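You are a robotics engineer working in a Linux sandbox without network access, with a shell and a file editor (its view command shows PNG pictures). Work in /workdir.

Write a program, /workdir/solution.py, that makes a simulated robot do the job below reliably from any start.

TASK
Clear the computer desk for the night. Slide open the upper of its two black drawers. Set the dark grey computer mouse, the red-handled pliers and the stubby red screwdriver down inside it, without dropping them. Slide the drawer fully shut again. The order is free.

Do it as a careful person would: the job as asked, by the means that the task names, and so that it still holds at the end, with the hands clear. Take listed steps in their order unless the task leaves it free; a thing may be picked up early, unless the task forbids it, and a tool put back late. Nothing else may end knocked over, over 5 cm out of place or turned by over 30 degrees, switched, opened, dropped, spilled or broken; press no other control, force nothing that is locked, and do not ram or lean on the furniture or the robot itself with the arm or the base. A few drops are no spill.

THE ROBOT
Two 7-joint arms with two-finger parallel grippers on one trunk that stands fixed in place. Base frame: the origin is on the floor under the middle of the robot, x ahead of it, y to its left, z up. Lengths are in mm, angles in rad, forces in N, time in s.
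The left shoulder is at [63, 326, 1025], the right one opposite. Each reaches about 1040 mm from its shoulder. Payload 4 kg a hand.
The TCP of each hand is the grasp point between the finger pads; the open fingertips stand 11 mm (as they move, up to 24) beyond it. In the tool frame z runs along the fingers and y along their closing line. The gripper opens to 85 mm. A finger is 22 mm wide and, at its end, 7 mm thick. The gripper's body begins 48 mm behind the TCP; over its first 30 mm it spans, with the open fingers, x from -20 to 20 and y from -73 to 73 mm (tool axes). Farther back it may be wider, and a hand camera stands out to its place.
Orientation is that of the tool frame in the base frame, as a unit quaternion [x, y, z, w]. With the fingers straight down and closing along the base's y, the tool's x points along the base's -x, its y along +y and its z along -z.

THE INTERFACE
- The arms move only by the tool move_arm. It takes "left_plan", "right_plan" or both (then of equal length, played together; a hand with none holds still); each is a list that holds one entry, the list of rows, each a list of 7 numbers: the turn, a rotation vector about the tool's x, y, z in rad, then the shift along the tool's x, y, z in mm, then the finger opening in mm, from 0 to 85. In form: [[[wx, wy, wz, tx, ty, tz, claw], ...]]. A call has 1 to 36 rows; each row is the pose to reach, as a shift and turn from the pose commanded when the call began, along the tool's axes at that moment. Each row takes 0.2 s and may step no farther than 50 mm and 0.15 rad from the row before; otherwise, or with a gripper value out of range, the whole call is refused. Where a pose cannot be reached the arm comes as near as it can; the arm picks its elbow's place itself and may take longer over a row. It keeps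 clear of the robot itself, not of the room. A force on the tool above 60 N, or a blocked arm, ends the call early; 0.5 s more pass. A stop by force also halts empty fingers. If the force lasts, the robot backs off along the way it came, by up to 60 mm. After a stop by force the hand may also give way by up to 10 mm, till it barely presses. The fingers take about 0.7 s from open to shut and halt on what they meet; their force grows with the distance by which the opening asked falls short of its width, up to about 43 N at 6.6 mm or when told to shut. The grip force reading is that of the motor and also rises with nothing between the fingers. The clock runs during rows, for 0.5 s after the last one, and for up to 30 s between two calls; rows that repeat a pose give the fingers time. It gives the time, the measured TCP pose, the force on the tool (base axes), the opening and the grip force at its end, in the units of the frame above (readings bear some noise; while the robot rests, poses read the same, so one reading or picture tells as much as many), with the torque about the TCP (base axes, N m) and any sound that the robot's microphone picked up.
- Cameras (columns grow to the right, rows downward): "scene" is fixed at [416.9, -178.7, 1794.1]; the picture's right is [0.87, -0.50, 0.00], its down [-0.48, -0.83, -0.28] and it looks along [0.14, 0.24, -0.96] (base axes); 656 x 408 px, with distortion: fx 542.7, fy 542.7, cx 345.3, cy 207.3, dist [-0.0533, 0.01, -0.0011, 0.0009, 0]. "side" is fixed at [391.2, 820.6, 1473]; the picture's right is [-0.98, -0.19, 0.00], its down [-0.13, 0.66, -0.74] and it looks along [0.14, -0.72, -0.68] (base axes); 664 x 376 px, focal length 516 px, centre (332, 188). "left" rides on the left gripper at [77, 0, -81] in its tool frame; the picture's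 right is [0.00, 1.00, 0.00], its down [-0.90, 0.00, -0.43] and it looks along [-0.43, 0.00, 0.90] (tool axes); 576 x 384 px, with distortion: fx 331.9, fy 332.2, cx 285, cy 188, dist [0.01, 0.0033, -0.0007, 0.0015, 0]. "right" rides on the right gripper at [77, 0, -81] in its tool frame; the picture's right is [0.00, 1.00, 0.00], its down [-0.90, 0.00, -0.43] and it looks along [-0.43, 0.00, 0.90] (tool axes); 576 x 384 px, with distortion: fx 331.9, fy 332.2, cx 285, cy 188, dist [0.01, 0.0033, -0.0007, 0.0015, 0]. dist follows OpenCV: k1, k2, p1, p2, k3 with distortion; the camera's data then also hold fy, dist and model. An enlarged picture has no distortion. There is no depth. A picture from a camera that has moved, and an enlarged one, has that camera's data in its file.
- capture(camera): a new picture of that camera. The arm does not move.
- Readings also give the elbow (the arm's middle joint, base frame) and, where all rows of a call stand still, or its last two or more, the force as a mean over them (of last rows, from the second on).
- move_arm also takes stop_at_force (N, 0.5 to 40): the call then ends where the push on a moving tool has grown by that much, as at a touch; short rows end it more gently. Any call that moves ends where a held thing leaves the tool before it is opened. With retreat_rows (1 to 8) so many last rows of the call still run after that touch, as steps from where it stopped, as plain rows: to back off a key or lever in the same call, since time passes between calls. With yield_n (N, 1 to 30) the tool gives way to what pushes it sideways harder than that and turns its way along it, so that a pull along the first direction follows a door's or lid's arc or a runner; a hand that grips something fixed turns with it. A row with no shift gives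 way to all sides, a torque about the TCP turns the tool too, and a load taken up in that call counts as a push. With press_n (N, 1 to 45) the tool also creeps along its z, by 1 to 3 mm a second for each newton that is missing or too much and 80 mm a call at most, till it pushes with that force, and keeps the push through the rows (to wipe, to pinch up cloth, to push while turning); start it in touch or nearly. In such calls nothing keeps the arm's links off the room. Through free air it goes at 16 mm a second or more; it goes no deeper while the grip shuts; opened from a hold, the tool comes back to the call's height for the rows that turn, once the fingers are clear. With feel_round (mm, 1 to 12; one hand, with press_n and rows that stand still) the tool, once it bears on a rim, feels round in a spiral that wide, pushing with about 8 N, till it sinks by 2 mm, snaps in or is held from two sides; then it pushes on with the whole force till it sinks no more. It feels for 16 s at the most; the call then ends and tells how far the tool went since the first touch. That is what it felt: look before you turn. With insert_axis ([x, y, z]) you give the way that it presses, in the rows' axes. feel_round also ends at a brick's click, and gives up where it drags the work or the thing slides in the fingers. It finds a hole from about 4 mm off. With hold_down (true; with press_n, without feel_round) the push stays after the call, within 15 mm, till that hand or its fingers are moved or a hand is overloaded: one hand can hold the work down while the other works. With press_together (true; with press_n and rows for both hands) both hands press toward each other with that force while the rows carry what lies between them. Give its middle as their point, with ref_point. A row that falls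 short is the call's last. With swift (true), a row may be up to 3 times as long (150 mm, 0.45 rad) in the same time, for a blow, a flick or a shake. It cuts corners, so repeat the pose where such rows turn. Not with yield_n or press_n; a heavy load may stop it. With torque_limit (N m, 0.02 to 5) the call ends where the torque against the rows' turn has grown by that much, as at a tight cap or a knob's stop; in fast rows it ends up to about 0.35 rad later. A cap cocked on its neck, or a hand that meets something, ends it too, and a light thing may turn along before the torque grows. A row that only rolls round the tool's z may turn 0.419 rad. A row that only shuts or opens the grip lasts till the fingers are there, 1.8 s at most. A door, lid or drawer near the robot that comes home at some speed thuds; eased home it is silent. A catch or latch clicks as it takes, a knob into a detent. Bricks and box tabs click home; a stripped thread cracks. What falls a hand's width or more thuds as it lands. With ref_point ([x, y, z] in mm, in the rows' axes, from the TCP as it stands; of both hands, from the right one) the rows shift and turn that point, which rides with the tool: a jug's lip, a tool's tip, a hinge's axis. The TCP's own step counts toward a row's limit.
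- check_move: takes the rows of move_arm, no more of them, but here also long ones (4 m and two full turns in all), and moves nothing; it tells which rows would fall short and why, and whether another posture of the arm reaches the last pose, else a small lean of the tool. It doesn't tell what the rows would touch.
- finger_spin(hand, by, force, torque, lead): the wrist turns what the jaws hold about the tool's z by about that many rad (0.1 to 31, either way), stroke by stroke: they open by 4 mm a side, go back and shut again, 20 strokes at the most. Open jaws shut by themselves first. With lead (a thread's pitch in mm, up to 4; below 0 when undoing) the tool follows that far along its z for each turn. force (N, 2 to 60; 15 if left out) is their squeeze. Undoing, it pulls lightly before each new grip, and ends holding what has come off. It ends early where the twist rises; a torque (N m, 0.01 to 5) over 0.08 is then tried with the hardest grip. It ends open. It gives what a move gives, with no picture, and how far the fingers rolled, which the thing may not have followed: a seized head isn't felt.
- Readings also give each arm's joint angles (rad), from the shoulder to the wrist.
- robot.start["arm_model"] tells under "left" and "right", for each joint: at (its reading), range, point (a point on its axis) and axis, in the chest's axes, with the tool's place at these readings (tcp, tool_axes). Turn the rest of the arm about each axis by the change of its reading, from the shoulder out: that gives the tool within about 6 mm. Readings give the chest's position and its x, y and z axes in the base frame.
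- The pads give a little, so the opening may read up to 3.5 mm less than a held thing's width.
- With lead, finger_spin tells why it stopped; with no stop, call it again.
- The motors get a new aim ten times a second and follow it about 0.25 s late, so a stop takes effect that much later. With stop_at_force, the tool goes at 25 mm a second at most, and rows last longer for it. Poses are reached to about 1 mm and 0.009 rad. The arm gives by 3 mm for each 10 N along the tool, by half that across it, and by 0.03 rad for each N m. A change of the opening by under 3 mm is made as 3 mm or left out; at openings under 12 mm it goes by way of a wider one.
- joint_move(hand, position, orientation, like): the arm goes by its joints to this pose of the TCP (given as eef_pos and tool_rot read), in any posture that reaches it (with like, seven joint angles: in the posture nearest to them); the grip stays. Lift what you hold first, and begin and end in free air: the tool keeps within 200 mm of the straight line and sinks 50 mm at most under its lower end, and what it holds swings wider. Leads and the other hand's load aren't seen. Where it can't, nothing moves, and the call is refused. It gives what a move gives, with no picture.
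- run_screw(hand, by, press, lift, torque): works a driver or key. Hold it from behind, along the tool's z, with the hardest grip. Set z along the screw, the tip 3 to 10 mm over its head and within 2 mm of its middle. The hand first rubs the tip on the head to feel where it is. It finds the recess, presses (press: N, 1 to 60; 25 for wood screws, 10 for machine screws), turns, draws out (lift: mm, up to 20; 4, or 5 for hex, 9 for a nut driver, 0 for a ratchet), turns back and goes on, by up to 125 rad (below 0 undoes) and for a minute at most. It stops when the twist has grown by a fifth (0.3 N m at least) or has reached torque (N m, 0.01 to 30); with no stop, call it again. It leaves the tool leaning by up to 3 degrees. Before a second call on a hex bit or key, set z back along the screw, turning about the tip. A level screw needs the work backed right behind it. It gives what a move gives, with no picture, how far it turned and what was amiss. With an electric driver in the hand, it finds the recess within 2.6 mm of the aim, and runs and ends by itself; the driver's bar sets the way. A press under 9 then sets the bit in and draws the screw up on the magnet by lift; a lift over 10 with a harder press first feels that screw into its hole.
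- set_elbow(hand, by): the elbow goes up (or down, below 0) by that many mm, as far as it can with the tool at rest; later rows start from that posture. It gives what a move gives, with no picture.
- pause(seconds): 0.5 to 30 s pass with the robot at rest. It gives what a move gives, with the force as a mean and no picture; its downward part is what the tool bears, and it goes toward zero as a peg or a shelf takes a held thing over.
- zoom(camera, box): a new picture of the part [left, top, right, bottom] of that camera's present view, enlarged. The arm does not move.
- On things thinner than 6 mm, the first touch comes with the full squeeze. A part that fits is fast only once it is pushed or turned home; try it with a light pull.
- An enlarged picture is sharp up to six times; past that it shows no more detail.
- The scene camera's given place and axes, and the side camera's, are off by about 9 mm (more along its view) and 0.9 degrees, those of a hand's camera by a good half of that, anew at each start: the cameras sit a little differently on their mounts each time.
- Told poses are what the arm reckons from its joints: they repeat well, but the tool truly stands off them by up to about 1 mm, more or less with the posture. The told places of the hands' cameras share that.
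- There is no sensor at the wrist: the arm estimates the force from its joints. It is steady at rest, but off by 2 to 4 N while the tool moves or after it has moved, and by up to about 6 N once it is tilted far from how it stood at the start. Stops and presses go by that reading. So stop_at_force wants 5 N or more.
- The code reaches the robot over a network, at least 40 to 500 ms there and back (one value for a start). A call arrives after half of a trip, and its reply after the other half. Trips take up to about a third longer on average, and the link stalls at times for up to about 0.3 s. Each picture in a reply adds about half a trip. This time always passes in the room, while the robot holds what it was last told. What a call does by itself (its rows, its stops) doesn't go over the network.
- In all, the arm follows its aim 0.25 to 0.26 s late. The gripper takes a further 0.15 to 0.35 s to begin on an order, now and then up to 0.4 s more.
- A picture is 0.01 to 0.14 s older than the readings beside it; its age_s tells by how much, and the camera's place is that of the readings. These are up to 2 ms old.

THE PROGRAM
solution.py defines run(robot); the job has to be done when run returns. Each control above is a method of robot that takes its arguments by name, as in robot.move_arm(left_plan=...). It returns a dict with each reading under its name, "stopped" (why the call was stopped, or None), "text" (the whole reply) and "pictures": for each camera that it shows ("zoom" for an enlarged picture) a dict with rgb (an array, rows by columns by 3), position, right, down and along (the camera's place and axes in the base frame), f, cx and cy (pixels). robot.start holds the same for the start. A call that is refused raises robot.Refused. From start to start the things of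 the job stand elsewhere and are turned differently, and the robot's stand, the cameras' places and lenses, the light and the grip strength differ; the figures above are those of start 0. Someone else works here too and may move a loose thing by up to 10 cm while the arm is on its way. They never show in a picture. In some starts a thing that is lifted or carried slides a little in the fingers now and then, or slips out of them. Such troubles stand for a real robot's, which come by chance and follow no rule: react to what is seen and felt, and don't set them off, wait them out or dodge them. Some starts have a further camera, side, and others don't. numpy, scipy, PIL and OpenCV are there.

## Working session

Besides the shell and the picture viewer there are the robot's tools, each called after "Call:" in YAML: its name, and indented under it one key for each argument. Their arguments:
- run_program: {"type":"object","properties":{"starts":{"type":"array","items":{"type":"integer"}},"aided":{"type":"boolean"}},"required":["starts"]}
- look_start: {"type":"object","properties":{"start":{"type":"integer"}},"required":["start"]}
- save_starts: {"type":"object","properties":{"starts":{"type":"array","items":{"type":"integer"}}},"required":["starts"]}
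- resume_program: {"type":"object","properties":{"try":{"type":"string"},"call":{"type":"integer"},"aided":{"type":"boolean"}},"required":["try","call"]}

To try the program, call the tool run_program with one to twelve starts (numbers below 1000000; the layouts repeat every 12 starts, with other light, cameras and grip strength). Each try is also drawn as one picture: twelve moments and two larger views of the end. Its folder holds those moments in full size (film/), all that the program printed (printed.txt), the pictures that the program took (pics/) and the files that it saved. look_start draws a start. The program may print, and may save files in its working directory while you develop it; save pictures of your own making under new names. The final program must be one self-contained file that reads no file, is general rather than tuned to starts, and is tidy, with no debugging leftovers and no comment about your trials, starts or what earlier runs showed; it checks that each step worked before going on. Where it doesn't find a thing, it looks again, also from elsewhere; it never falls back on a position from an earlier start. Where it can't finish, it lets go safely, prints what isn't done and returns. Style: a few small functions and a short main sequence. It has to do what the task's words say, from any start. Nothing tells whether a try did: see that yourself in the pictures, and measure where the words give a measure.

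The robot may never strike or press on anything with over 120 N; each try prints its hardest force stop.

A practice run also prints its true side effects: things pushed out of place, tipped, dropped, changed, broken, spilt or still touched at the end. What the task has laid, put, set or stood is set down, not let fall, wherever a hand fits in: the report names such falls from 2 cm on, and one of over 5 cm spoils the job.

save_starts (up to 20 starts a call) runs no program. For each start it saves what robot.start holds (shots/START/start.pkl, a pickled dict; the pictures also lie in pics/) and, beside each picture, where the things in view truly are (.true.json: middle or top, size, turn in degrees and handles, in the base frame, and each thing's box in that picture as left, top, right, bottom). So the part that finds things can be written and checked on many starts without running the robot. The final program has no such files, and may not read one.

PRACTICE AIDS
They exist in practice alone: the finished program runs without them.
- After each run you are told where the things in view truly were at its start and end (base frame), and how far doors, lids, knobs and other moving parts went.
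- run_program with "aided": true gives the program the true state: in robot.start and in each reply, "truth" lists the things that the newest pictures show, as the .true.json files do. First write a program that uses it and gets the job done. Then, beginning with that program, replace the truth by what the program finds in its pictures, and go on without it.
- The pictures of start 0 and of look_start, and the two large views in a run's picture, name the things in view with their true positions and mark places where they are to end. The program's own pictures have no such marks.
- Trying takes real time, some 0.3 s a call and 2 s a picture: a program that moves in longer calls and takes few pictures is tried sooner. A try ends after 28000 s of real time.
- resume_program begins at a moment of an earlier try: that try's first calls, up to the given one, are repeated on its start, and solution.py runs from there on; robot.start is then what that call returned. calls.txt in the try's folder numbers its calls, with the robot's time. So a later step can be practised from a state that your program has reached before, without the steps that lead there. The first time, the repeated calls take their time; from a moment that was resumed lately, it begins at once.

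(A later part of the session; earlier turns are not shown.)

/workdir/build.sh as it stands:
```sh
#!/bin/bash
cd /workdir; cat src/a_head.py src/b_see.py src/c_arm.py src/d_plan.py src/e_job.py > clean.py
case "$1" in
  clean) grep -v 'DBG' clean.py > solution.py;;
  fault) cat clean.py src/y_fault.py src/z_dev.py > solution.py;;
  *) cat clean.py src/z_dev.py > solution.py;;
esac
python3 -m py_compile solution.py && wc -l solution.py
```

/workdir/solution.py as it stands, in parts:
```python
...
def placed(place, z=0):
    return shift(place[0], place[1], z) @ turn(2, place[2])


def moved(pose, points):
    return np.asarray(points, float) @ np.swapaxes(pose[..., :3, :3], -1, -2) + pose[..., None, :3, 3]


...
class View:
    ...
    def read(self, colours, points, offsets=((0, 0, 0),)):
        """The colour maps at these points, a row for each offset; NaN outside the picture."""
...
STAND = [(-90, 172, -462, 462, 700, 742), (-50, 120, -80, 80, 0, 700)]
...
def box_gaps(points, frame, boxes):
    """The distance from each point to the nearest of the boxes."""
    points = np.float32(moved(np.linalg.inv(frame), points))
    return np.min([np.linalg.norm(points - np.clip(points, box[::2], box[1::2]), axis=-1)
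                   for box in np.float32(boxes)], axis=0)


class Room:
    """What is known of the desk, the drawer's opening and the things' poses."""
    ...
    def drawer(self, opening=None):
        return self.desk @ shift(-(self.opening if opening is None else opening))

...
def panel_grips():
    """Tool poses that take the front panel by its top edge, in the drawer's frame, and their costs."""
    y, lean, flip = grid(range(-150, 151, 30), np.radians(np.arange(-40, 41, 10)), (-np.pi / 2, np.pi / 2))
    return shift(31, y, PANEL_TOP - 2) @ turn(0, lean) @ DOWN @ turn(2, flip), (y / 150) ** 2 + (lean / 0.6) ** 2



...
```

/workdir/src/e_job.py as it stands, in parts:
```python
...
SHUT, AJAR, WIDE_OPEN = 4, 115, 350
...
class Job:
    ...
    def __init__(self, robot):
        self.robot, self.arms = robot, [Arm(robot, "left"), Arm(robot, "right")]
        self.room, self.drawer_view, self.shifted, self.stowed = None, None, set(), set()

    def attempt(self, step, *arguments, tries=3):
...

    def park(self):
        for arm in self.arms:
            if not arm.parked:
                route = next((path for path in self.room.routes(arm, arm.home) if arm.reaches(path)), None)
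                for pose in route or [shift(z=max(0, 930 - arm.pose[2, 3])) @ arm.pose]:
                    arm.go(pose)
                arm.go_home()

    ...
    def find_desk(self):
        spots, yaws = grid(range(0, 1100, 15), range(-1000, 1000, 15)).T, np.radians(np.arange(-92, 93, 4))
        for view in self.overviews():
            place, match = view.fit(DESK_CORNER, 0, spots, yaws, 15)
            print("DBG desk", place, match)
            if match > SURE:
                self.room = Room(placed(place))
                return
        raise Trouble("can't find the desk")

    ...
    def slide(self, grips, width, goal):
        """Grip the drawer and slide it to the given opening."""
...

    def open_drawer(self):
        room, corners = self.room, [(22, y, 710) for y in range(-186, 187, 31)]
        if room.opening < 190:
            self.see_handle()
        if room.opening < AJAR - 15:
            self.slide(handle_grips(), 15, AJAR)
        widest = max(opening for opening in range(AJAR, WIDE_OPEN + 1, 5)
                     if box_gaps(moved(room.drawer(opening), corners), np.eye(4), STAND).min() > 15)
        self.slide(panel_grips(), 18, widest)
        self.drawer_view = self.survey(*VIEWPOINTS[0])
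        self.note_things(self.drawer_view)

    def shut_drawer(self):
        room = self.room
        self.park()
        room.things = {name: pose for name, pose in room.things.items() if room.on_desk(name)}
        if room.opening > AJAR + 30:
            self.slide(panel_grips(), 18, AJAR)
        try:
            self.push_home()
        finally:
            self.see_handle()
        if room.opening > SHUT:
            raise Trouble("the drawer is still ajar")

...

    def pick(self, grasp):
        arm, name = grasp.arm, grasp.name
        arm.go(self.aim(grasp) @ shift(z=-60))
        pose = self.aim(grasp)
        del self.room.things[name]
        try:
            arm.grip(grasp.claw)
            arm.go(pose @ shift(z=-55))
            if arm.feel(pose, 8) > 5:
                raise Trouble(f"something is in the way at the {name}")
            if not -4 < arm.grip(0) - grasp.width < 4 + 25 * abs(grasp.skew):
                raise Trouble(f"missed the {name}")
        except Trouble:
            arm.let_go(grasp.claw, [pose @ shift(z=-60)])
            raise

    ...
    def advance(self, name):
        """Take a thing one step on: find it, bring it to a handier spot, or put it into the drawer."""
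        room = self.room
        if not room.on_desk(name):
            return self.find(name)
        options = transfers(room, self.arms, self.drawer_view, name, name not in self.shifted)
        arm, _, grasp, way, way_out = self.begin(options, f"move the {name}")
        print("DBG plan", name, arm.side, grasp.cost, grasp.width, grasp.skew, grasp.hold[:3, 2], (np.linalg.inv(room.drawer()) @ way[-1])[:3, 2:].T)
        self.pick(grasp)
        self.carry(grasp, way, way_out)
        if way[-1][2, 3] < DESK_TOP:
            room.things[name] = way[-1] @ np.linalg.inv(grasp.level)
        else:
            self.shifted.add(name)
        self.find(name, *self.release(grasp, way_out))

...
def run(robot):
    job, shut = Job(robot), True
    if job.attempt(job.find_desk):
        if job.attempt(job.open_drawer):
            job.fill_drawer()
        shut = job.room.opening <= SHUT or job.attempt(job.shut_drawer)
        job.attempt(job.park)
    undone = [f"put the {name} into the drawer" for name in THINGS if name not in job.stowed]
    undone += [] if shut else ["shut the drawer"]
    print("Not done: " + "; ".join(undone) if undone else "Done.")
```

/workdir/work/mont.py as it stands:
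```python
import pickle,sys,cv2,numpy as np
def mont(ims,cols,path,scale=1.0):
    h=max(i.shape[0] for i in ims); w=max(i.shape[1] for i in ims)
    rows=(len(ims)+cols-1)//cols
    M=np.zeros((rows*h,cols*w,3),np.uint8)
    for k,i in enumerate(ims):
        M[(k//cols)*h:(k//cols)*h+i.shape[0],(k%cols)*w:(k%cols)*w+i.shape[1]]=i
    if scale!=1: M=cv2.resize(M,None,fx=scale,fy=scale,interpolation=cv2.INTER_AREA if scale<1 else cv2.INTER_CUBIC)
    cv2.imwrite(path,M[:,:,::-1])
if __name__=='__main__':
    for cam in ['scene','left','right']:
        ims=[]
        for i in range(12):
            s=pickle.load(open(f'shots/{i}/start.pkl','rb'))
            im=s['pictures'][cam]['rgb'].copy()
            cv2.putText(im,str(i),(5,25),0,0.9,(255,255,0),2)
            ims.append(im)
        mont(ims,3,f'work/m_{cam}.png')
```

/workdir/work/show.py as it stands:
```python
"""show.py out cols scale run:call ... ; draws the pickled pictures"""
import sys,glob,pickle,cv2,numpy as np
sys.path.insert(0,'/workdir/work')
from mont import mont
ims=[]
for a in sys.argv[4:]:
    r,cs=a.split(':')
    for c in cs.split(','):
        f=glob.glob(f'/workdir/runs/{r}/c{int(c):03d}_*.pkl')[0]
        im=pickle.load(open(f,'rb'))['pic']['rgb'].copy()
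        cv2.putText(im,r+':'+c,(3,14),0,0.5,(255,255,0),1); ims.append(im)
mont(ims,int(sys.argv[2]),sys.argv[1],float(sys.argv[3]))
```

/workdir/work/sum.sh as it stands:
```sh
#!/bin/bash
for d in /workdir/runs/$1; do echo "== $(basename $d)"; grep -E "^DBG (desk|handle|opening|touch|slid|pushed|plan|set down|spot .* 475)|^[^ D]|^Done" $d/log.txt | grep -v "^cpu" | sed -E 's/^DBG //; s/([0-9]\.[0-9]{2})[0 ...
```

Call:
run_program:
  starts: [36,39,43,40]
  aided: true

```text
start 36: the program ran to its end; ended at 38 s after 16 calls; force stops 0; side effects: none; picture: runs/016_start36/film.png
truly, at the start (base frame, mm): desk upper drawer middle [902.0, 95.0, 542.0], slid to 0.0 (shut 0.0, open 362.0); computer mouse middle [820.0, 20.0, 770.0], turned 0.0 degrees; pliers middle [836.0, 126.0, 762.0], turned 0.0 degrees; stubby screwdriver middle [893.0, -50.0, 769.0], turned 168.0 degrees; loose cable tie middle [799.0, 79.0, 754.0]; pliers' moving handle middle [817.0, 71.0, 764.0], turned to -0.0 degrees (shut 0.0, open 25.0); mouse mat middle [859.0, 20.0, 751.0], turned 0.0 degrees
truly, at the end (base frame, mm): desk upper drawer middle [902.0, 95.0, 542.0], slid to 0.0 (shut 0.0, open 362.0); computer mouse middle [820.0, 20.0, 770.0], turned 0.0 degrees; pliers middle [836.0, 126.0, 762.0], turned 0.0 degrees; stubby screwdriver middle [893.0, -50.0, 769.0], turned 168.0 degrees
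truly, parts that move: desk upper drawer slides from 0 (shut) to 362 (open) mm: 0 at the start, 0 to 0 on the way, 0 at the end; pliers' moving handle turns from 0 (shut) to 25 (open) degrees: -0 at the start, -0 to -0 on the way, -0 at the end; keyboard enter key slides from 0 (shut) to 3 (open) mm: -0 at the start, -0 to -0 on the way, -0 at the end
#16 Not done: put the pliers into the drawer; put the mouse into the drawer; put the screwdriver into the drawer
#16 cpu 2

start 39: the program ran to its end; ended at 39 s after 16 calls; force stops 0; side effects: none; picture: runs/016_start39/film.png
truly, at the start (base frame, mm): desk upper drawer middle [952.0, -5.0, 542.0], slid to 0.0 (shut 0.0, open 362.0); computer mouse middle [870.0, -80.0, 770.0], turned 0.0 degrees; pliers middle [886.0, 26.0, 762.0], turned 0.0 degrees; stubby screwdriver middle [982.0, -172.0, 769.0], turned 78.0 degrees
truly, at the end (base frame, mm): desk upper drawer middle [952.0, -5.0, 542.0], slid to 0.0 (shut 0.0, open 362.0); computer mouse middle [870.0, -80.0, 770.0], turned 0.0 degrees; pliers middle [886.0, 26.0, 762.0], turned 0.0 degrees; stubby screwdriver middle [982.0, -172.0, 769.0], turned 78.0 degrees
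truly, parts that move: desk upper drawer slides from 0 (shut) to 362 (open) mm: 0 at the start, 0 to 0 on the way, 0 at the end; pliers' moving handle turns from 0 (shut) to 25 (open) degrees: -0 at the start, -0 to -0 on the way, -0 at the end
#16 Not done: put the pliers into the drawer; put the mouse into the drawer; put the screwdriver into the drawer
#16 cpu 2

start 43: the program ran to its end; ended at 32 s after 14 calls; force stops 0; side effects: none; picture: runs/016_start43/film.png
truly, at the start (base frame, mm): desk upper drawer middle [641.0, 634.0, 542.0], slid to 0.0 (shut 0.0, open 362.0); computer mouse middle [637.0, 523.0, 770.0], turned 45.0 degrees; pliers middle [847.0, 602.0, 759.0], turned -153.0 degrees; stubby screwdriver middle [700.0, 474.0, 769.0], turned 45.0 degrees; loose cable tie middle [580.0, 550.0, 754.0]; mouse mat middle [664.0, 551.0, 751.0], turned 45.0 degrees; loose cable tie middle [645.0, 680.0, 754.0]; loose cable tie middle [675.0, 636.0, 754.0]; keyboard enter key middle [433.0, 803.0, 774.0], slid to -0.0 (shut 0.0, open 3.0); loose data lead middle [512.0, 843.0, 778.0]; computer keyboard middle [389.0, 832.0, 765.0], turned -47.0 degrees; video plug middle [542.0, 876.0, 758.0], turned 15.0 degrees
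truly, at the end (base frame, mm): desk upper drawer middle [641.0, 634.0, 542.0], slid to 0.0 (shut 0.0, open 362.0); computer mouse middle [637.0, 523.0, 770.0], turned 45.0 degrees; pliers middle [847.0, 602.0, 759.0], turned -153.0 degrees; stubby screwdriver middle [700.0, 474.0, 769.0], turned 45.0 degrees; loose cable tie middle [580.0, 550.0, 754.0]; mouse mat middle [664.0, 551.0, 751.0], turned 45.0 degrees; loose cable tie middle [675.0, 636.0, 754.0]; loose cable tie middle [645.0, 680.0, 754.0]; keyboard enter key middle [433.0, 803.0, 774.0], slid to -0.0 (shut 0.0, open 3.0); loose data lead middle [512.0, 843.0, 778.0]; computer keyboard middle [389.0, 832.0, 765.0], turned -47.0 degrees; pliers' moving handle middle [840.0, 659.0, 759.0], turned to -0.0 degrees (shut 0.0, open 25.0); video plug middle [542.0, 876.0, 758.0], turned 15.0 degrees
truly, parts that move: desk upper drawer slides from 0 (shut) to 362 (open) mm: 0 at the start, 0 to 0 on the way, 0 at the end; keyboard enter key slides from 0 (shut) to 3 (open) mm: -0 at the start, -0 to -0 on the way, -0 at the end; pliers' moving handle turns from 0 (shut) to 25 (open) degrees: -0 at the start, -0 to -0 on the way, -0 at the end
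#14 Not done: put the pliers into the drawer; put the mouse into the drawer; put the screwdriver into the drawer
#14 cpu 1

start 40: the program ran to its end; ended at 42 s after 16 calls; force stops 0; side effects: none; picture: runs/016_start40/film.png
truly, at the start (base frame, mm): desk upper drawer middle [952.0, 95.0, 542.0], slid to 0.0 (shut 0.0, open 362.0); computer mouse middle [870.0, 20.0, 770.0], turned 0.0 degrees; pliers middle [886.0, 126.0, 762.0], turned 0.0 degrees; stubby screwdriver middle [916.0, -62.0, 769.0], turned 28.0 degrees; loose cable tie middle [849.0, 79.0, 754.0]
truly, at the end (base frame, mm): desk upper drawer middle [952.0, 95.0, 542.0], slid to 0.0 (shut 0.0, open 362.0); computer mouse middle [870.0, 20.0, 770.0], turned 0.0 degrees; pliers middle [886.0, 126.0, 762.0], turned 0.0 degrees; stubby screwdriver middle [916.0, -62.0, 769.0], turned 28.0 degrees
truly, parts that move: desk upper drawer slides from 0 (shut) to 362 (open) mm: 0 at the start, 0 to 0 on the way, 0 at the end; pliers' moving handle turns from 0 (shut) to 25 (open) degrees: -0 at the start, -0 to -0 on the way, -0 at the end
#16 Not done: put the pliers into the drawer; put the mouse into the drawer; put the screwdriver into the drawer
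#16 cpu 2
```

```bash
cd /workdir; work/sum.sh '016*'; ./build.sh fault
```

```text
== 016_start36
desk [949.65 687.5 -1.61] 0.43|desk [735.9 92.9 0.04] 0.79|handle [732.51 90.98 0.04] 0.80 [732.3 94.2 0.04] 0.76|opening 0.10|Not done: put the pliers into the drawer; put the mouse into the drawer; put the screwdriver into the drawer|
checks failed: 0
== 016_start39
desk [991.8 573.2 -1.61] 0.38|desk [775.35 -11.05 0.02] 0.79|handle [779.1 -9.68 0.02] 0.82 [778.66 -4.59 0.02] 0.79|opening 0.33|Not done: put the pliers into the drawer; put the mouse into the drawer; put the screwdriver into the drawer|
checks failed: 0
== 016_start40
desk [976.05 681.8 -1.56] 0.43|desk [773.4 100.4 0.01] 0.75|handle [775.29 101.9 0.01] 0.81 [774.87 95.3 0.02] 0.80|opening 0.50|Not done: put the pliers into the drawer; put the mouse into the drawer; put the screwdriver into the drawer|
checks failed: 0
== 016_start43
desk [523.95 515.75 0.79] 0.79|handle [522.98 510.8 0.79] 0.88 [524.82 510.94 0.79] 0.84|opening -1.39|Not done: put the pliers into the drawer; put the mouse into the drawer; put the screwdriver into the drawer|
checks failed: 0
958 solution.py
```

Call:
run_program:
  starts: [48,50,55,57,58,59]
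  aided: true

```text
start 48: the program ran to its end; ended at 487 s after 215 calls; force stops 0; side effects: none; picture: runs/017_start48/film.png
truly, at the start (base frame, mm): desk upper drawer middle [902.0, 95.0, 542.0], slid to 0.0 (shut 0.0, open 362.0); computer mouse middle [820.0, 20.0, 770.0], turned 0.0 degrees; pliers middle [836.0, 126.0, 762.0], turned 0.0 degrees; stubby screwdriver middle [893.0, -50.0, 769.0], turned 168.0 degrees; keyboard enter key middle [874.0, 361.0, 774.0], slid to -0.0 (shut 0.0, open 3.0); computer keyboard middle [863.0, 413.0, 765.0], turned -92.0 degrees; pliers' moving handle middle [817.0, 71.0, 764.0], turned to -0.0 degrees (shut 0.0, open 25.0)
truly, at the end (base frame, mm): desk upper drawer middle [902.0, 95.0, 542.0], slid to 0.0 (shut 0.0, open 362.0); computer mouse middle [1016.0, 153.0, 495.0], turned 13.0 degrees; pliers middle [965.0, 82.0, 492.0], turned -7.0 degrees; stubby screwdriver middle [1051.0, 93.0, 489.0], turned 169.0 degrees
truly, parts that move: desk upper drawer slides from 0 (shut) to 362 (open) mm: 0 at the start, 0 to 346.4 on the way, 0 at the end; keyboard enter key slides from 0 (shut) to 3 (open) mm: -0 at the start, -0 to -0 on the way, -0 at the end; pliers' moving handle turns from 0 (shut) to 25 (open) degrees: -0 at the start, -0 to 0.2 on the way, 0 at the end; desk lower drawer slides from 0 (shut) to 362 (open) mm: 0 at the start, 0 to 0 on the way, 0 at the end
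#36 FAULTS {'pliers': 'slip_mid', 'mouse': 'mover', 'screwdriver': 'mover'}
#58 FAULT moved mouse [  88. -164.]
#80 FAULT moved screwdriver [132. -57.]
#99 advance: FAULT slip_mid pliers
#105 advance: things have moved at the mouse
#215 Done.
#215 cpu 48

start 50: the program ran to its end; ended at 678 s after 346 calls; force stops 0; side effects: mouse tipped; mouse was dropped, not set down; picture: runs/017_start50/film.png
truly, at the start (base frame, mm): desk upper drawer middle [952.0, 45.0, 542.0], slid to 0.0 (shut 0.0, open 362.0); computer mouse middle [870.0, -30.0, 770.0], turned 0.0 degrees; pliers middle [886.0, 76.0, 762.0], turned 0.0 degrees; stubby screwdriver middle [844.0, -122.0, 769.0], turned 174.0 degrees
truly, at the end (base frame, mm): desk upper drawer middle [952.0, 45.0, 542.0], slid to 0.0 (shut 0.0, open 362.0); computer mouse middle [902.0, -62.0, 488.0], turned -141.0 degrees; pliers middle [1022.0, 38.0, 492.0], turned -16.0 degrees; stubby screwdriver middle [969.0, 124.0, 499.0], turned -152.0 degrees
truly, parts that move: desk upper drawer slides from 0 (shut) to 362 (open) mm: 0 at the start, 0 to 346 on the way, 0 at the end; pliers' moving handle turns from 0 (shut) to 25 (open) degrees: -0 at the start, -0 to 0.4 on the way, 0.1 at the end; desk lower drawer slides from 0 (shut) to 362 (open) mm: 0 at the start, 0 to 0 on the way, 0 at the end; keyboard enter key slides from 0 (shut) to 3 (open) mm: -0 at the start, -0 to -0 on the way, -0 at the end; monitor power button slides from 0 (shut) to 3 (open) mm: -0 at the start, -0 to -0 on the way, -0 at the end
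#37 FAULTS {'pliers': 'slip_mid', 'mouse': 'slip_over', 'screwdriver': 'slip_low'}
#56 advance: FAULT slip_mid pliers
#77 advance: FAULT slip_over mouse
#120 advance: FAULT slip_low screwdriver
#144 advance: can't find the mouse
#193 advance: can't find the mouse
#217 advance: can't find the mouse
#241 advance: can't find the mouse
#265 advance: can't find the mouse
#289 advance: can't find the mouse
#313 advance: can't find the mouse
#346 Not done: put the mouse into the drawer
#346 cpu 53

start 55: the program ran to its end; ended at 429 s after 210 calls; force stops 0; side effects: mouse was dropped, not set down; picture: runs/017_start55/film.png
truly, at the start (base frame, mm): desk upper drawer middle [641.0, 634.0, 542.0], slid to 0.0 (shut 0.0, open 362.0); computer mouse middle [637.0, 523.0, 770.0], turned 45.0 degrees; pliers middle [847.0, 602.0, 759.0], turned -153.0 degrees; stubby screwdriver middle [700.0, 474.0, 769.0], turned 45.0 degrees; keyboard enter key middle [433.0, 803.0, 774.0], slid to -0.0 (shut 0.0, open 3.0); loose cable tie middle [580.0, 550.0, 754.0]; computer keyboard middle [389.0, 832.0, 765.0], turned -47.0 degrees; loose data lead middle [512.0, 843.0, 778.0]; loose cable tie middle [645.0, 680.0, 754.0]; loose cable tie middle [675.0, 636.0, 754.0]; mouse mat middle [664.0, 551.0, 751.0], turned 45.0 degrees; video plug middle [542.0, 876.0, 758.0], turned 15.0 degrees; keyboard F3 key middle [349.0, 987.0, 777.0], slid to -0.0 (shut 0.0, open 3.0); keyboard F2 key middle [335.0, 1002.0, 777.0], slid to -0.0 (shut 0.0, open 3.0); keyboard F1 key middle [321.0, 1017.0, 777.0], slid to -0.0 (shut 0.0, open 3.0)
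truly, at the end (base frame, mm): desk upper drawer middle [641.0, 634.0, 542.0], slid to 0.0 (shut 0.0, open 362.0); computer mouse middle [612.0, 540.0, 487.0], turned -53.0 degrees; pliers middle [651.0, 626.0, 492.0], turned 173.0 degrees; stubby screwdriver middle [681.0, 544.0, 488.0], turned -26.0 degrees; loose cable tie middle [580.0, 549.0, 754.0]; mouse mat middle [664.0, 550.0, 751.0], turned 45.0 degrees; loose cable tie middle [676.0, 636.0, 754.0]; loose cable tie middle [646.0, 680.0, 754.0]; keyboard enter key middle [433.0, 803.0, 774.0], slid to -0.0 (shut 0.0, open 3.0); loose data lead middle [512.0, 843.0, 778.0]; computer keyboard middle [389.0, 832.0, 765.0], turned -47.0 degrees; video plug middle [542.0, 876.0, 758.0], turned 15.0 degrees
truly, parts that move: desk upper drawer slides from 0 (shut) to 362 (open) mm: 0 at the start, 0 to 304.2 on the way, 0 at the end; keyboard enter key slides from 0 (shut) to 3 (open) mm: -0 at the start, -0 to -0 on the way, -0 at the end; keyboard F3 key slides from 0 (shut) to 3 (open) mm: -0 at the start, -0 to -0 on the way, -0 at the end; keyboard F2 key slides from 0 (shut) to 3 (open) mm: -0 at the start, -0 to -0 on the way, -0 at the end; keyboard F1 key slides from 0 (shut) to 3 (open) mm: -0 at the start, -0 to -0 on the way, -0 at the end; pliers' moving handle turns from 0 (shut) to 25 (open) degrees: -0 at the start, -0 to -0 on the way, -0 at the end; desk lower drawer slides from 0 (shut) to 362 (open) mm: 0 at the start, 0 to 0 on the way, 0 at the end
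#35 FAULTS {'pliers': 'slip_mid', 'mouse': 'slip_over', 'screwdriver': 'mover'}
#57 FAULT moved screwdriver [ 161. -143.]
#76 advance: FAULT slip_mid pliers
#97 advance: FAULT slip_over mouse
#105 advance: things have moved at the screwdriver
#144 advance: lost sight of the mouse
#210 Done.
#210 cpu 52

start 57: the program ran to its end; ended at 513 s after 209 calls; force stops 0; side effects: red pliers was dropped, not set down; picture: runs/017_start57/film.png
truly, at the start (base frame, mm): desk upper drawer middle [952.0, 95.0, 542.0], slid to 0.0 (shut 0.0, open 362.0); computer mouse middle [870.0, 20.0, 770.0], turned 0.0 degrees; pliers middle [886.0, 126.0, 762.0], turned 0.0 degrees; stubby screwdriver middle [929.0, -68.0, 769.0], turned -92.0 degrees; keyboard enter key middle [924.0, 361.0, 774.0], slid to -0.0 (shut 0.0, open 3.0); loose cable tie middle [849.0, 79.0, 754.0]; pliers' moving handle middle [867.0, 71.0, 764.0], turned to -0.0 degrees (shut 0.0, open 25.0); computer keyboard middle [913.0, 413.0, 765.0], turned -92.0 degrees
truly, at the end (base frame, mm): desk upper drawer middle [952.0, 95.0, 542.0], slid to 0.0 (shut 0.0, open 362.0); computer mouse middle [1046.0, 37.0, 500.0], turned -8.0 degrees; pliers middle [980.0, 229.0, 489.0], turned 7.0 degrees; stubby screwdriver middle [1009.0, 113.0, 499.0], turned -108.0 degrees
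truly, parts that move: desk upper drawer slides from 0 (shut) to 362 (open) mm: 0 at the start, 0 to 343 on the way, 0 at the end; keyboard enter key slides from 0 (shut) to 3 (open) mm: -0 at the start, -0 to -0 on the way, -0 at the end; pliers' moving handle turns from 0 (shut) to 25 (open) degrees: -0 at the start, -0 to -0 on the way, 0 at the end; desk lower drawer slides from 0 (shut) to 362 (open) mm: 0 at the start, 0 to 0 on the way, 0 at the end
#37 FAULTS {'pliers': 'slip_over', 'mouse': 'mover', 'screwdriver': 'slip_low'}
#59 FAULT moved mouse [  66. -135.]
#80 advance: FAULT slip_over pliers
#145 advance: FAULT slip_low screwdriver
#209 Done.
#209 cpu 34

start 58: the program ran to its end; ended at 529 s after 224 calls; force stops 0; side effects: red pliers was dropped, not set down; picture: runs/017_start58/film.png
truly, at the start (base frame, mm): desk upper drawer middle [902.0, 45.0, 542.0], slid to 0.0 (shut 0.0, open 362.0); computer mouse middle [820.0, -30.0, 770.0], turned 0.0 degrees; pliers middle [836.0, 76.0, 762.0], turned 0.0 degrees; stubby screwdriver middle [862.0, -121.0, 769.0], turned -83.0 degrees; loose cable tie middle [799.0, 29.0, 754.0]; pliers' moving handle middle [817.0, 21.0, 764.0], turned to -0.0 degrees (shut 0.0, open 25.0); keyboard enter key middle [874.0, 311.0, 774.0], slid to -0.0 (shut 0.0, open 3.0)
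truly, at the end (base frame, mm): desk upper drawer middle [902.0, 45.0, 542.0], slid to 0.0 (shut 0.0, open 362.0); computer mouse middle [1014.0, 111.0, 495.0], turned 51.0 degrees; pliers middle [979.0, 35.0, 492.0], turned -12.0 degrees; stubby screwdriver middle [859.0, -49.0, 486.0], turned -66.0 degrees
truly, parts that move: desk upper drawer slides from 0 (shut) to 362 (open) mm: 0 at the start, 0 to 345.6 on the way, 0 at the end; pliers' moving handle turns from 0 (shut) to 25 (open) degrees: -0 at the start, -0 to 0.1 on the way, 0 at the end; keyboard enter key slides from 0 (shut) to 3 (open) mm: -0 at the start, -0 to -0 on the way, -0 at the end; desk lower drawer slides from 0 (shut) to 362 (open) mm: 0 at the start, 0 to 0 on the way, 0 at the end; monitor power button slides from 0 (shut) to 3 (open) mm: -0 at the start, -0 to -0 on the way, -0 at the end
#38 FAULTS {'pliers': 'slip_over', 'mouse': 'mover', 'screwdriver': 'mover'}
#60 FAULT moved mouse [  55. -126.]
#82 FAULT moved screwdriver [123. -85.]
#103 advance: FAULT slip_over pliers
#109 advance: things have moved at the mouse
#224 Done.
#224 cpu 44

start 59: the program ran to its end; ended at 463 s after 210 calls; force stops 0; side effects: none; picture: runs/017_start59/film.png
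truly, at the start (base frame, mm): desk upper drawer middle [952.0, 45.0, 542.0], slid to 0.0 (shut 0.0, open 362.0); computer mouse middle [870.0, -30.0, 770.0], turned 0.0 degrees; pliers middle [886.0, 76.0, 762.0], turned 0.0 degrees; stubby screwdriver middle [850.0, -119.0, 769.0], turned 130.0 degrees
truly, at the end (base frame, mm): desk upper drawer middle [952.0, 45.0, 542.0], slid to 0.0 (shut 0.0, open 362.0); computer mouse middle [1043.0, 154.0, 495.0], turned 52.0 degrees; pliers middle [1141.0, 2.0, 484.0], turned -13.0 degrees; stubby screwdriver middle [913.0, -37.0, 489.0], turned 88.0 degrees
truly, parts that move: desk upper drawer slides from 0 (shut) to 362 (open) mm: 0 at the start, 0 to 345.2 on the way, 0 at the end; pliers' moving handle turns from 0 (shut) to 25 (open) degrees: -0 at the start, -0 to 0.5 on the way, 0.5 at the end; desk lower drawer slides from 0 (shut) to 362 (open) mm: 0 at the start, 0 to 0 on the way, 0 at the end; keyboard enter key slides from 0 (shut) to 3 (open) mm: -0 at the start, -0 to -0 on the way, -0 at the end; monitor power button slides from 0 (shut) to 3 (open) mm: -0 at the start, -0 to -0 on the way, -0 at the end
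#37 FAULTS {'pliers': 'slip_low', 'mouse': 'mover', 'screwdriver': 'slip_mid'}
#59 FAULT moved mouse [ 135. -134.]
#77 advance: FAULT slip_low pliers
#146 advance: FAULT slip_mid screwdriver
#210 Done.
#210 cpu 35
```

```bash
cd /workdir; grep -n -E "spot mouse|plan|advance|capture" runs/017_start55/log.txt | sed -n 20,75p | cut -c1-150; head -30 work/movers.py; python3 work/movers.py 'runs/01[45]*' 2>&1 | tail -25
```

```text
108:  #84 capture {'camera': 'left'}
111:DBG spot mouse 753 [636.54 522.77   0.8 ] 0.97
125:advance: FAULT slip_over mouse
129:DBG plan screwdriver left 1.9721522630525295e-31 35 -1.1102230246251565e-16 [-0. -0. -1.] [[ -0.    -0.    -1.  ]
131:  #103 capture {'camera': 'left'}
134:DBG spot mouse 753 [735.24 567.36   0.32] 0.56
136:  #105 capture {'camera': 'left'}
139:DBG spot mouse 753 [726.48 564.99   0.26] 0.53
140:advance: things have moved at the screwdriver
144:DBG plan screwdriver left 0.6948542143505322 35 0.19999999999999984 [-0.05 -0.01 -1.  ] [[ -0.02   0.05  -1.  ]
146:  #111 capture {'camera': 'left'}
149:DBG spot mouse 753 [670.33 693.21   4.68] 0.31
151:  #113 capture {'camera': 'left'}
154:DBG spot mouse 753 [751.8  429.75   3.85] 0.38
168:  #126 capture {'camera': 'left'}
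172:  #130 capture {'camera': 'left'}
175:DBG spot mouse 753 [593.   433.39   0.43] 0.26
189:DBG plan mouse left 0.7542836824657512 54 -1.1102230246251565e-16 [ 0.05 -0.   -1.  ] [[  0.05  -0.02  -1.  ]
191:  #144 capture {'camera': 'left'}
193:DBG spot mouse 753 [816.61 491.79   3.87] 0.32
194:advance: lost sight of the mouse
198:DBG plan pliers left 0.9346278941210031 21 -1.1102230246251565e-16 [-0.1   0.   -0.99] [[  0.06  -0.08  -0.99]
200:  #150 capture {'camera': 'left'}
202:DBG spot mouse 753 [732.19 407.28   3.8 ] 0.33
204:  #152 capture {'camera': 'left'}
206:DBG spot mouse 753 [634.55 680.13   2.79] 0.29
220:  #165 capture {'camera': 'left'}
224:  #169 capture {'camera': 'left'}
226:DBG spot mouse 753 [471.15 568.19   2.46] 0.2
231:  #175 capture {'camera': 'left'}
232:DBG spot mouse 753 [297.88 744.76   2.3 ] 0.38
233:DBG spot mouse 475 [401.61 324.18   5.21] 0.62
261:  #207 capture {'camera': 'left'}
import sys,glob,re; sys.path.insert(0,'/workdir/work')
from tp import *
from t9 import truth
for run in sorted(glob.glob('/workdir/runs/'+sys.argv[1])):
    T=truth('/workdir/shots/%d'%(int(run.split('start')[1])%12)); out={}
    for l in open(run+'/log.txt'):
        m=re.match(r'DBG spot (\w+) 753 \[(.*)\] ([-\d.]+)',l)
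        if m and float(m[3])>0.7: out.setdefault(m[1],[]).append(np.abs(err(np.array(m[2].split(),float),trueplace(T,m[1]))))
    print(run.split('/')[-1],' | '.join(n[:3]+' '+' '.join('%.0f'%np.hypot(*e[:2]) for e in E) for n,E in out.items()))
```

```bash
cd /workdir; python3 work/movers.py '01[45]*' 2>&1 | tail -25; python3 work/show.py work/o.png 2 1 017_start55:103,105
```

```text
014_start204 pli 3 1 1 | mou 4 2 4 0 2 | scr 2 3 1 0
014_start300 pli 5 2 0 | mou 2 2 2 1 1 | scr 2 1 1
014_start305 pli 7 3 4 | scr 6 4 1 1 0 0 | mou 7 3 2 0 0
014_start306 pli 3 1 3 | scr 3 2 1 1 1 2 | mou 4 2 3 2 2
014_start307 pli 2 1 2 | scr 3 2 3 2 2 2 | mou 5 2 2 2
014_start310 pli 5 2 3 | scr 7 3 1 2 2 2 143 143 143 | mou 5 3 5 2 1
015_start312 pli 2 2 2 | mou 1 1 1 2 2 | scr 2 4 2 2
015_start313 pli 2 1 2 | scr 2 4 1 1 1 1 | mou 3 1 3 0 1
015_start314 pli 3 2 3 | scr 2 3 1 2 2 3 | mou 2 1 1 2 2
015_start315 pli 3 1 1 | scr 3 3 3 3 125 125 125 | mou 3 2 2 0 0
015_start316 pli 5 1 2 | scr 1 1 3 2 2 2 | mou 4 2 2 2 2
015_start317 pli 1 2 1 | scr 0 4 2 1 2 2 | mou 1 3 3 1 1
015_start318 pli 9 4 3 | scr 9 5 2 2 2 2 | mou 9 2 3 2 1
015_start319 pli 2 2 1 | scr 1 2 2 2 3 1 | mou 3 1 2 2
015_start320 pli 1 1 2 | scr 4 1 3 3 4 4 | mou 3 3 3 1 1
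015_start321 pli 2 3 3 | scr 4 2 3 3 1 1 69 71 70 | mou 1 1 1 2 2
015_start322 pli 3 2 3 | scr 2 1 2 0 1 2 147 146 147 | mou 4 1 1 4 3
015_start323 pli 5 3 4 | scr 6 2 3 3 3 | mou 7 3 3 3 3
```

View /workdir/work/o.png

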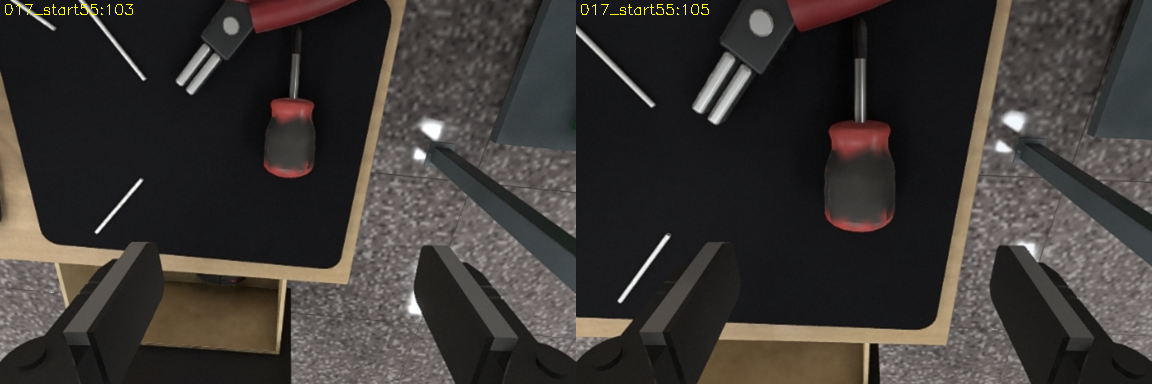

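```bash
cd /workdir; python3 - <<'E'
def sub(f,a,b):
    s=open(f).read(); assert s.count(a)==1,(f,a,s.count(a)); open(f,'w').write(s.replace(a,b))
sub('src/e_job.py','''        self.room, self.drawer_view, self.shifted, self.stowed = None, None, set(), set()
''','''        self.room = self.drawer_view = None
        self.shifted, self.laid_in, self.stowed = set(), set(), set()
''')
sub('src/e_job.py','''            room.things[name] = way[-1] @ np.linalg.inv(grasp.level)
''','''            room.things[name] = way[-1] @ np.linalg.inv(grasp.level)
            self.laid_in.add(name)
''')
sub('src/e_job.py','''    undone += [] if shut''','''    undone += [f"set the {name} down (it fell into the drawer)" for name in job.stowed - job.laid_in]
    undone += [] if shut''')
sub('src/e_job.py','''        widest = max(opening for opening in range(AJAR, WIDE_OPEN + 1, 5)
                     if box_gaps(moved(room.drawer(opening), corners), np.eye(4), STAND).min() > 15)
        self.slide(panel_grips(), 18, widest)
''','''        clear = [opening for opening in range(AJAR, WIDE_OPEN + 1, 5)
                 if box_gaps(moved(room.drawer(opening), corners), np.eye(4), STAND).min() > 15]
        self.slide(panel_grips(), 18, max(clear, default=AJAR))
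''')
sub('src/e_job.py','''    def open_drawer(self):
''','''    def open_drawer(self):
        """Pull the drawer ajar by its handle, then by its front panel as far as the robot's stand allows."""
''')
sub('src/e_job.py','''    def shut_drawer(self):
''','''    def shut_drawer(self):
        """Slide the drawer in by its front panel, push it home and see that it is shut."""
''')
sub('src/e_job.py','''    def park(self):
''','''    def park(self):
        """Take both hands home, by a clear route or else by rising out of the desk's way first."""
''')
sub('src/e_job.py','''    def pick(self, grasp):
''','''    def pick(self, grasp):
        """Close in on a thing by two looks, feel the way down and grip it."""
''')
sub('src/e_job.py','''        self.room = Room(placed(place))
                return''','''        self.room = Room(placed(place))
                return''') if False else None
E
./build.sh clean; python3 -m pyflakes solution.py 2>&1 | head; awk 'length>125' solution.py; grep -n -i -E "DBG|trial|start [0-9]|run [0-9]|pickle|open\(" solution.py; sed -n '/^# -* the job/,$p' solution.py
```

```text
870 solution.py
python3.13: No module named pyflakes
        at = np.float32(self.lens @ (points - self.eye).T)[:, None] + np.float32(self.lens @ np.transpose(offsets))[..., None]
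        if distance > 15 or angle > 0.2 or room.margin(arm, pose @ shift(z=[0, -30, -60]), hand_balls(grasp.claw)).min() < -4:
# ---------------------------------------------------------------- the job

THINGS = ("pliers", "mouse", "screwdriver")
SHUT, AJAR, WIDE_OPEN = 4, 115, 350
SURE, VERY_SURE = 0.55, 0.7

# Where a hand looks from: x, y and z in the desk's frame, and its lean from straight down.
VIEWPOINTS = [(-190, -40, 1090, 0.87), (-200, 30, 1040, 0.5), (-60, -90, 1040, 0.7), (-60, 150, 1040, 0.7)]


def spots_in(frame, xs, ys):
    return moved(frame, grid(xs, ys, [0]).T)[:, :2]


class Job:
    """The steps of the job. Each one checks its outcome and raises Trouble with the hand clear."""

    def __init__(self, robot):
        self.robot, self.arms = robot, [Arm(robot, "left"), Arm(robot, "right")]
        self.room = self.drawer_view = None
        self.shifted, self.laid_in, self.stowed = set(), set(), set()

    def attempt(self, step, *arguments, tries=3):
        for _ in range(tries):
            try:
                step(*arguments)
                return True
            except (Trouble, self.robot.Refused) as trouble:
                print(f"{step.__name__}: {trouble}")
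        return False

    def park(self):
        """Take both hands home, by a clear route or else by rising out of the desk's way first."""
        for arm in self.arms:
            if not arm.parked:
                route = next((path for path in self.room.routes(arm, arm.home) if arm.reaches(path)), None)
                for pose in route or [shift(z=max(0, 930 - arm.pose[2, 3])) @ arm.pose]:
                    arm.go(pose)
                arm.go_home()

    def begin(self, options, task):
        """Take the first option (arm, path, ...) that the robot can follow from home and go to its path's start."""
        self.park()
        for option in itertools.islice(options, 60):
            arm, path = option[:2]
            for route in itertools.islice(self.room.routes(arm, path[0]), 2):
                if arm.reaches(route + path[1:]):
                    for pose in route:
                        arm.go(pose)
                        arm.raise_elbow()
                    return option
        raise Trouble(f"found no way to {task}")

    def survey(self, x, y, z, lean):
        """Look at the desk and the drawer from above, with the hand that would else be in the view."""
        yaw, nearer = grid((0, -0.25, 0.25), (0, 40))
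        poses = self.room.desk @ shift(x + nearer, y, z) @ turn(2, yaw) @ turn(1, -lean) @ DOWN
        arms = sorted(self.arms, key=lambda arm: apart(arm.home, poses[0])[0])
        options = ((arm, [pose]) for arm in arms for pose in poses if arm.forearm(pose)[2] > 20)
        return self.begin(options, "look at the desk")[0].look()

    def overviews(self):
        """Views of the room, by the fixed camera and then by the hands."""
        for arm in self.arms:
            arm.go_home()
        yield View(self.robot.start["pictures"]["scene"])
        yield View(self.robot.capture(camera="scene")["pictures"]["scene"])
        for arm in self.arms:
            for yaw in (0, -0.6 * np.sign(arm.shoulder[1])):
                arm.go(shift(*arm.shoulder) @ turn(2, yaw) @ shift(*-arm.shoulder) @ arm.home @ turn(1, 0.6))
                yield arm.look()
            arm.go_home()

    def find_desk(self):
        spots, yaws = grid(range(0, 1100, 15), range(-1000, 1000, 15)).T, np.radians(np.arange(-92, 93, 4))
        for view in self.overviews():
            place, match = view.fit(DESK_CORNER, 0, spots, yaws, 15)
            if match > SURE:
                self.room = Room(placed(place))
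                return
        raise Trouble("can't find the desk")

    def see_handle(self):
        """Set the desk's frame and the drawer's opening exactly, by the desk's front edge and the upper handle."""
        room, near = self.room, range(-48, 49, 3)
        yaws = heading(room.desk) + np.radians(np.arange(-4, 4.1, 0.5))
        for viewpoint in VIEWPOINTS[:2]:
            view = self.survey(*viewpoint)
            front, front_match = view.fit(DESK_EDGE, 0, spots_in(room.desk, near, [0]), yaws, 3)
            spots = spots_in(placed(front), range(-200, 10, 3), near)
            place, match = view.fit(HANDLE, 0, spots, front[2] + np.array([0, 0.002]), 3)
            if min(match, front_match) > SURE:
                room.opening = (front - place)[:2] @ placed(front)[:2, 0]
                room.desk = placed(place) @ shift(room.opening)
                return
        raise Trouble("can't find the drawer's handle")

    def spot(self, view, name, spots, z, sure):
        """Note a thing's pose if the view shows it at one of the spots; more distinctive things can't pass for it."""
        view = view.without(self.room.bodies(itertools.takewhile(name.__ne__, LOOKS)))
        place, match = view.fit(LOOKS[name], z, spots, ALL_YAWS, 6)
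        if match > sure:
            self.room.things[name] = placed(place, z)
        return match > sure

    def note_things(self, view):
        """Note where the things lie on the desk; what is known yields only to a clear sight."""
        spots = spots_in(self.room.desk, range(0, 420, 6), range(-230, 400, 6))
        for name in LOOKS:
            if name not in self.stowed:
                self.spot(view, name, spots, MAT_TOP, VERY_SURE if name in self.room.things else SURE)

    def find(self, name, *views):
        """Look for a thing on the desk and in the drawer, in these views and then from one viewpoint after another."""
        floor = spots_in(self.room.drawer(), range(50, 450, 6), range(-150, 151, 6))
        for view in itertools.chain(views, (self.survey(*viewpoint) for viewpoint in VIEWPOINTS)):
            self.note_things(view)
            if self.room.on_desk(name):
                return
            if self.spot(view, name, floor, DRAWER_FLOOR + 5, SURE):
                return self.stowed.add(name)
        raise Trouble(f"can't find the {name}")

    def reach_drawer(self, grips, costs, claw, goal):
        """Bring a hand before the best of the grips that lets it slide the drawer to the goal."""
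        room, options = self.room, []
        bulk = hand_balls(claw)[hand_balls(claw)[:, 3] > 5]
        stages = [(room.opening, -45), (room.opening, 0), (goal, 0), (goal, -45)]
        for arm in self.arms:
            paths = [room.drawer(opening) @ grips @ shift(z=back) for opening, back in stages]
            margin = np.min([room.margin(arm, poses, bulk, stage[0]) for poses, stage in zip(paths, stages)], axis=0)
            total = costs + tightness(margin, 30)
            options += [(arm, [poses[k] for poses in paths], total[k]) for k in cheapest(total, 30)]
        arm, path, _ = self.begin(sorted(options, key=lambda option: option[2]), "grip the drawer")
        return arm, path[1]

    def grip_drawer(self, arm, pose, width):
        """Feel the way to a grip and shut the fingers. A touch on the shut drawer tells where the desk truly is."""
        room = self.room
        if abs(pose[2, 2]) < 0.5:
            arm.feel(pose @ shift(z=18), 7)
            depth = (arm.pose - pose)[:3, 3] @ room.desk[:3, 0] - 2
            if room.opening <= SHUT and abs(depth) < 14:
                room.desk, room.opening = room.drawer() @ shift(depth), 0
                pose = shift(*room.desk[:3, 0] * depth) @ pose
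            arm.go(arm.pose @ shift(z=-3.5))
        else:
            arm.feel(pose, 8)
        if (arm.pose - pose)[:3, 3] @ pose[:3, 2] < -12 or abs(arm.grip(0) - width) > 5:
            raise Trouble("missed the drawer")
        return shift(*room.desk[:3, 0] * room.opening) @ pose

    def slide(self, grips, width, goal):
        """Grip the drawer and slide it to the given opening."""
        room, claw, outward = self.room, width + 24, -self.room.desk[:3, 0]
        arm, pose = self.reach_drawer(*grips, claw, goal)
        try:
            arm.grip(claw)
            shut = self.grip_drawer(arm, pose, width)
            try:
                arm.go(shift(*outward * (goal - (arm.pose - shut)[:3, 3] @ outward)) @ arm.pose, 22, yield_n=10)
            finally:
                room.opening = (arm.pose - shut)[:3, 3] @ outward
            if abs(arm.width - width) > 5:
                raise Trouble("lost the drawer")
        finally:
            arm.let_go(claw, [arm.pose @ shift(z=-45)])

    def push_home(self):
        """Push the drawer shut with the fingertips, its last bit slowly."""
        room, inward = self.room, self.room.desk[:3, 0]
        arm, pose = self.reach_drawer(*push_poses(), 0, 0)
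        shut = shift(*inward * room.opening) @ pose
        try:
            arm.grip(0)
            arm.feel(pose, 8)
            if room.opening > 20:
                arm.go(shift(*inward * -20) @ shut, 22)
            arm.feel(shift(*inward * 25) @ shut, 30)
        finally:
            room.opening = min(room.opening, (shut - arm.pose)[:3, 3] @ inward)
            arm.let_go(0, [arm.pose @ shift(z=-45)])

    def open_drawer(self):
        """Pull the drawer ajar by its handle, then by its front panel as far as the robot's stand allows."""
        room, corners = self.room, [(22, y, 710) for y in range(-186, 187, 31)]
        if room.opening < 190:
            self.see_handle()
        if room.opening < AJAR - 15:
            self.slide(handle_grips(), 15, AJAR)
        clear = [opening for opening in range(AJAR, WIDE_OPEN + 1, 5)
                 if box_gaps(moved(room.drawer(opening), corners), np.eye(4), STAND).min() > 15]
        self.slide(panel_grips(), 18, max(clear, default=AJAR))
        self.drawer_view = self.survey(*VIEWPOINTS[0])
        self.note_things(self.drawer_view)

    def shut_drawer(self):
        """Slide the drawer in by its front panel, push it home and see that it is shut."""
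        room = self.room
        self.park()
        room.things = {name: pose for name, pose in room.things.items() if room.on_desk(name)}
        if room.opening > AJAR + 30:
            self.slide(panel_grips(), 18, AJAR)
        try:
            self.push_home()
        finally:
            self.see_handle()
        if room.opening > SHUT:
            raise Trouble("the drawer is still ajar")

    def aim(self, grasp):
        """Look at a thing from close by and tell the pose that grasps it. It has to lie as it did, and clear."""
        room, name, arm = self.room, grasp.name, grasp.arm
        before = room.things.pop(name)
        self.note_things(arm.look())
        if name not in room.things:
            raise Trouble(f"lost sight of the {name}")
        distance, angle = apart(before, room.things[name])
        pose = room.things[name] @ grasp.hold
        if distance > 15 or angle > 0.2 or room.margin(arm, pose @ shift(z=[0, -30, -60]), hand_balls(grasp.claw)).min() < -4:
            raise Trouble(f"things have moved at the {name}")
        return pose

    def pick(self, grasp):
        """Close in on a thing by two looks, feel the way down and grip it."""
        arm, name = grasp.arm, grasp.name
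        arm.go(self.aim(grasp) @ shift(z=-60))
        pose = self.aim(grasp)
        del self.room.things[name]
        try:
            arm.grip(grasp.claw)
            arm.go(pose @ shift(z=-55))
            if arm.feel(pose, 8) > 5:
                raise Trouble(f"something is in the way at the {name}")
            if not -4 < arm.grip(0) - grasp.width < 4 + 25 * abs(grasp.skew):
                raise Trouble(f"missed the {name}")
        except Trouble:
            arm.let_go(grasp.claw, [pose @ shift(z=-60)])
            raise

    def carry(self, grasp, way, way_out):
        """Take what the hand holds along a way and set it down; if that fails, put it back."""
        arm, trail = grasp.arm, [grasp.arm.pose]
        try:
            for pose in way[:-1]:
                arm.go(pose, 35)
                trail.insert(0, pose)
            arm.set_down(way[-1])
        except Trouble:
            try:
                if arm.holding():
                    for pose in trail[:-1]:
                        arm.go(pose, 35)
                    arm.set_down(trail[-1])
            finally:
                arm.let_go(grasp.claw, way_out[-1:] if arm.pose[2, 3] < DESK_TOP else [shift(z=70) @ arm.pose])
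            raise

    def release(self, grasp, way_out):
        """Let go and back out; give a close view and a wider one of what was set down."""
        arm = grasp.arm
        arm.grip(grasp.claw)
        arm.go(way_out[0], 35)
        close = arm.look()
        arm.let_go(grasp.claw, way_out[1:])
        return arm.look(), close

    def advance(self, name):
        """Take a thing one step on: find it, bring it to a handier spot, or put it into the drawer."""
        room = self.room
        if not room.on_desk(name):
            return self.find(name)
        options = transfers(room, self.arms, self.drawer_view, name, name not in self.shifted)
        arm, _, grasp, way, way_out = self.begin(options, f"move the {name}")
        self.pick(grasp)
        self.carry(grasp, way, way_out)
        if way[-1][2, 3] < DESK_TOP:
            room.things[name] = way[-1] @ np.linalg.inv(grasp.level)
            self.laid_in.add(name)
        else:
            self.shifted.add(name)
        self.find(name, *self.release(grasp, way_out))

    def handy(self, name):
        return self.room.on_desk(name) and any(grasp.firm for grasp in grasps(self.room, self.arms, name)[:1])

    def fill_drawer(self):
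        """Stow the things. One that offers no firm grasp waits until the others are out of its way."""
        steps_left = dict.fromkeys(THINGS, 8)
        while steps_left:
            name = next(filter(self.handy, steps_left), max(steps_left, key=steps_left.get))
            self.attempt(self.advance, name, tries=1)
            steps_left[name] -= 1
            if name in self.stowed or not steps_left[name]:
                del steps_left[name]


def run(robot):
    job, shut = Job(robot), True
    if job.attempt(job.find_desk):
        if job.attempt(job.open_drawer):
            job.fill_drawer()
        shut = job.room.opening <= SHUT or job.attempt(job.shut_drawer)
        job.attempt(job.park)
    undone = [f"put the {name} into the drawer" for name in THINGS if name not in job.stowed]
    undone += [f"set the {name} down (it fell into the drawer)" for name in job.stowed - job.laid_in]
    undone += [] if shut else ["shut the drawer"]
    print("Not done: " + "; ".join(undone) if undone else "Done.")
```

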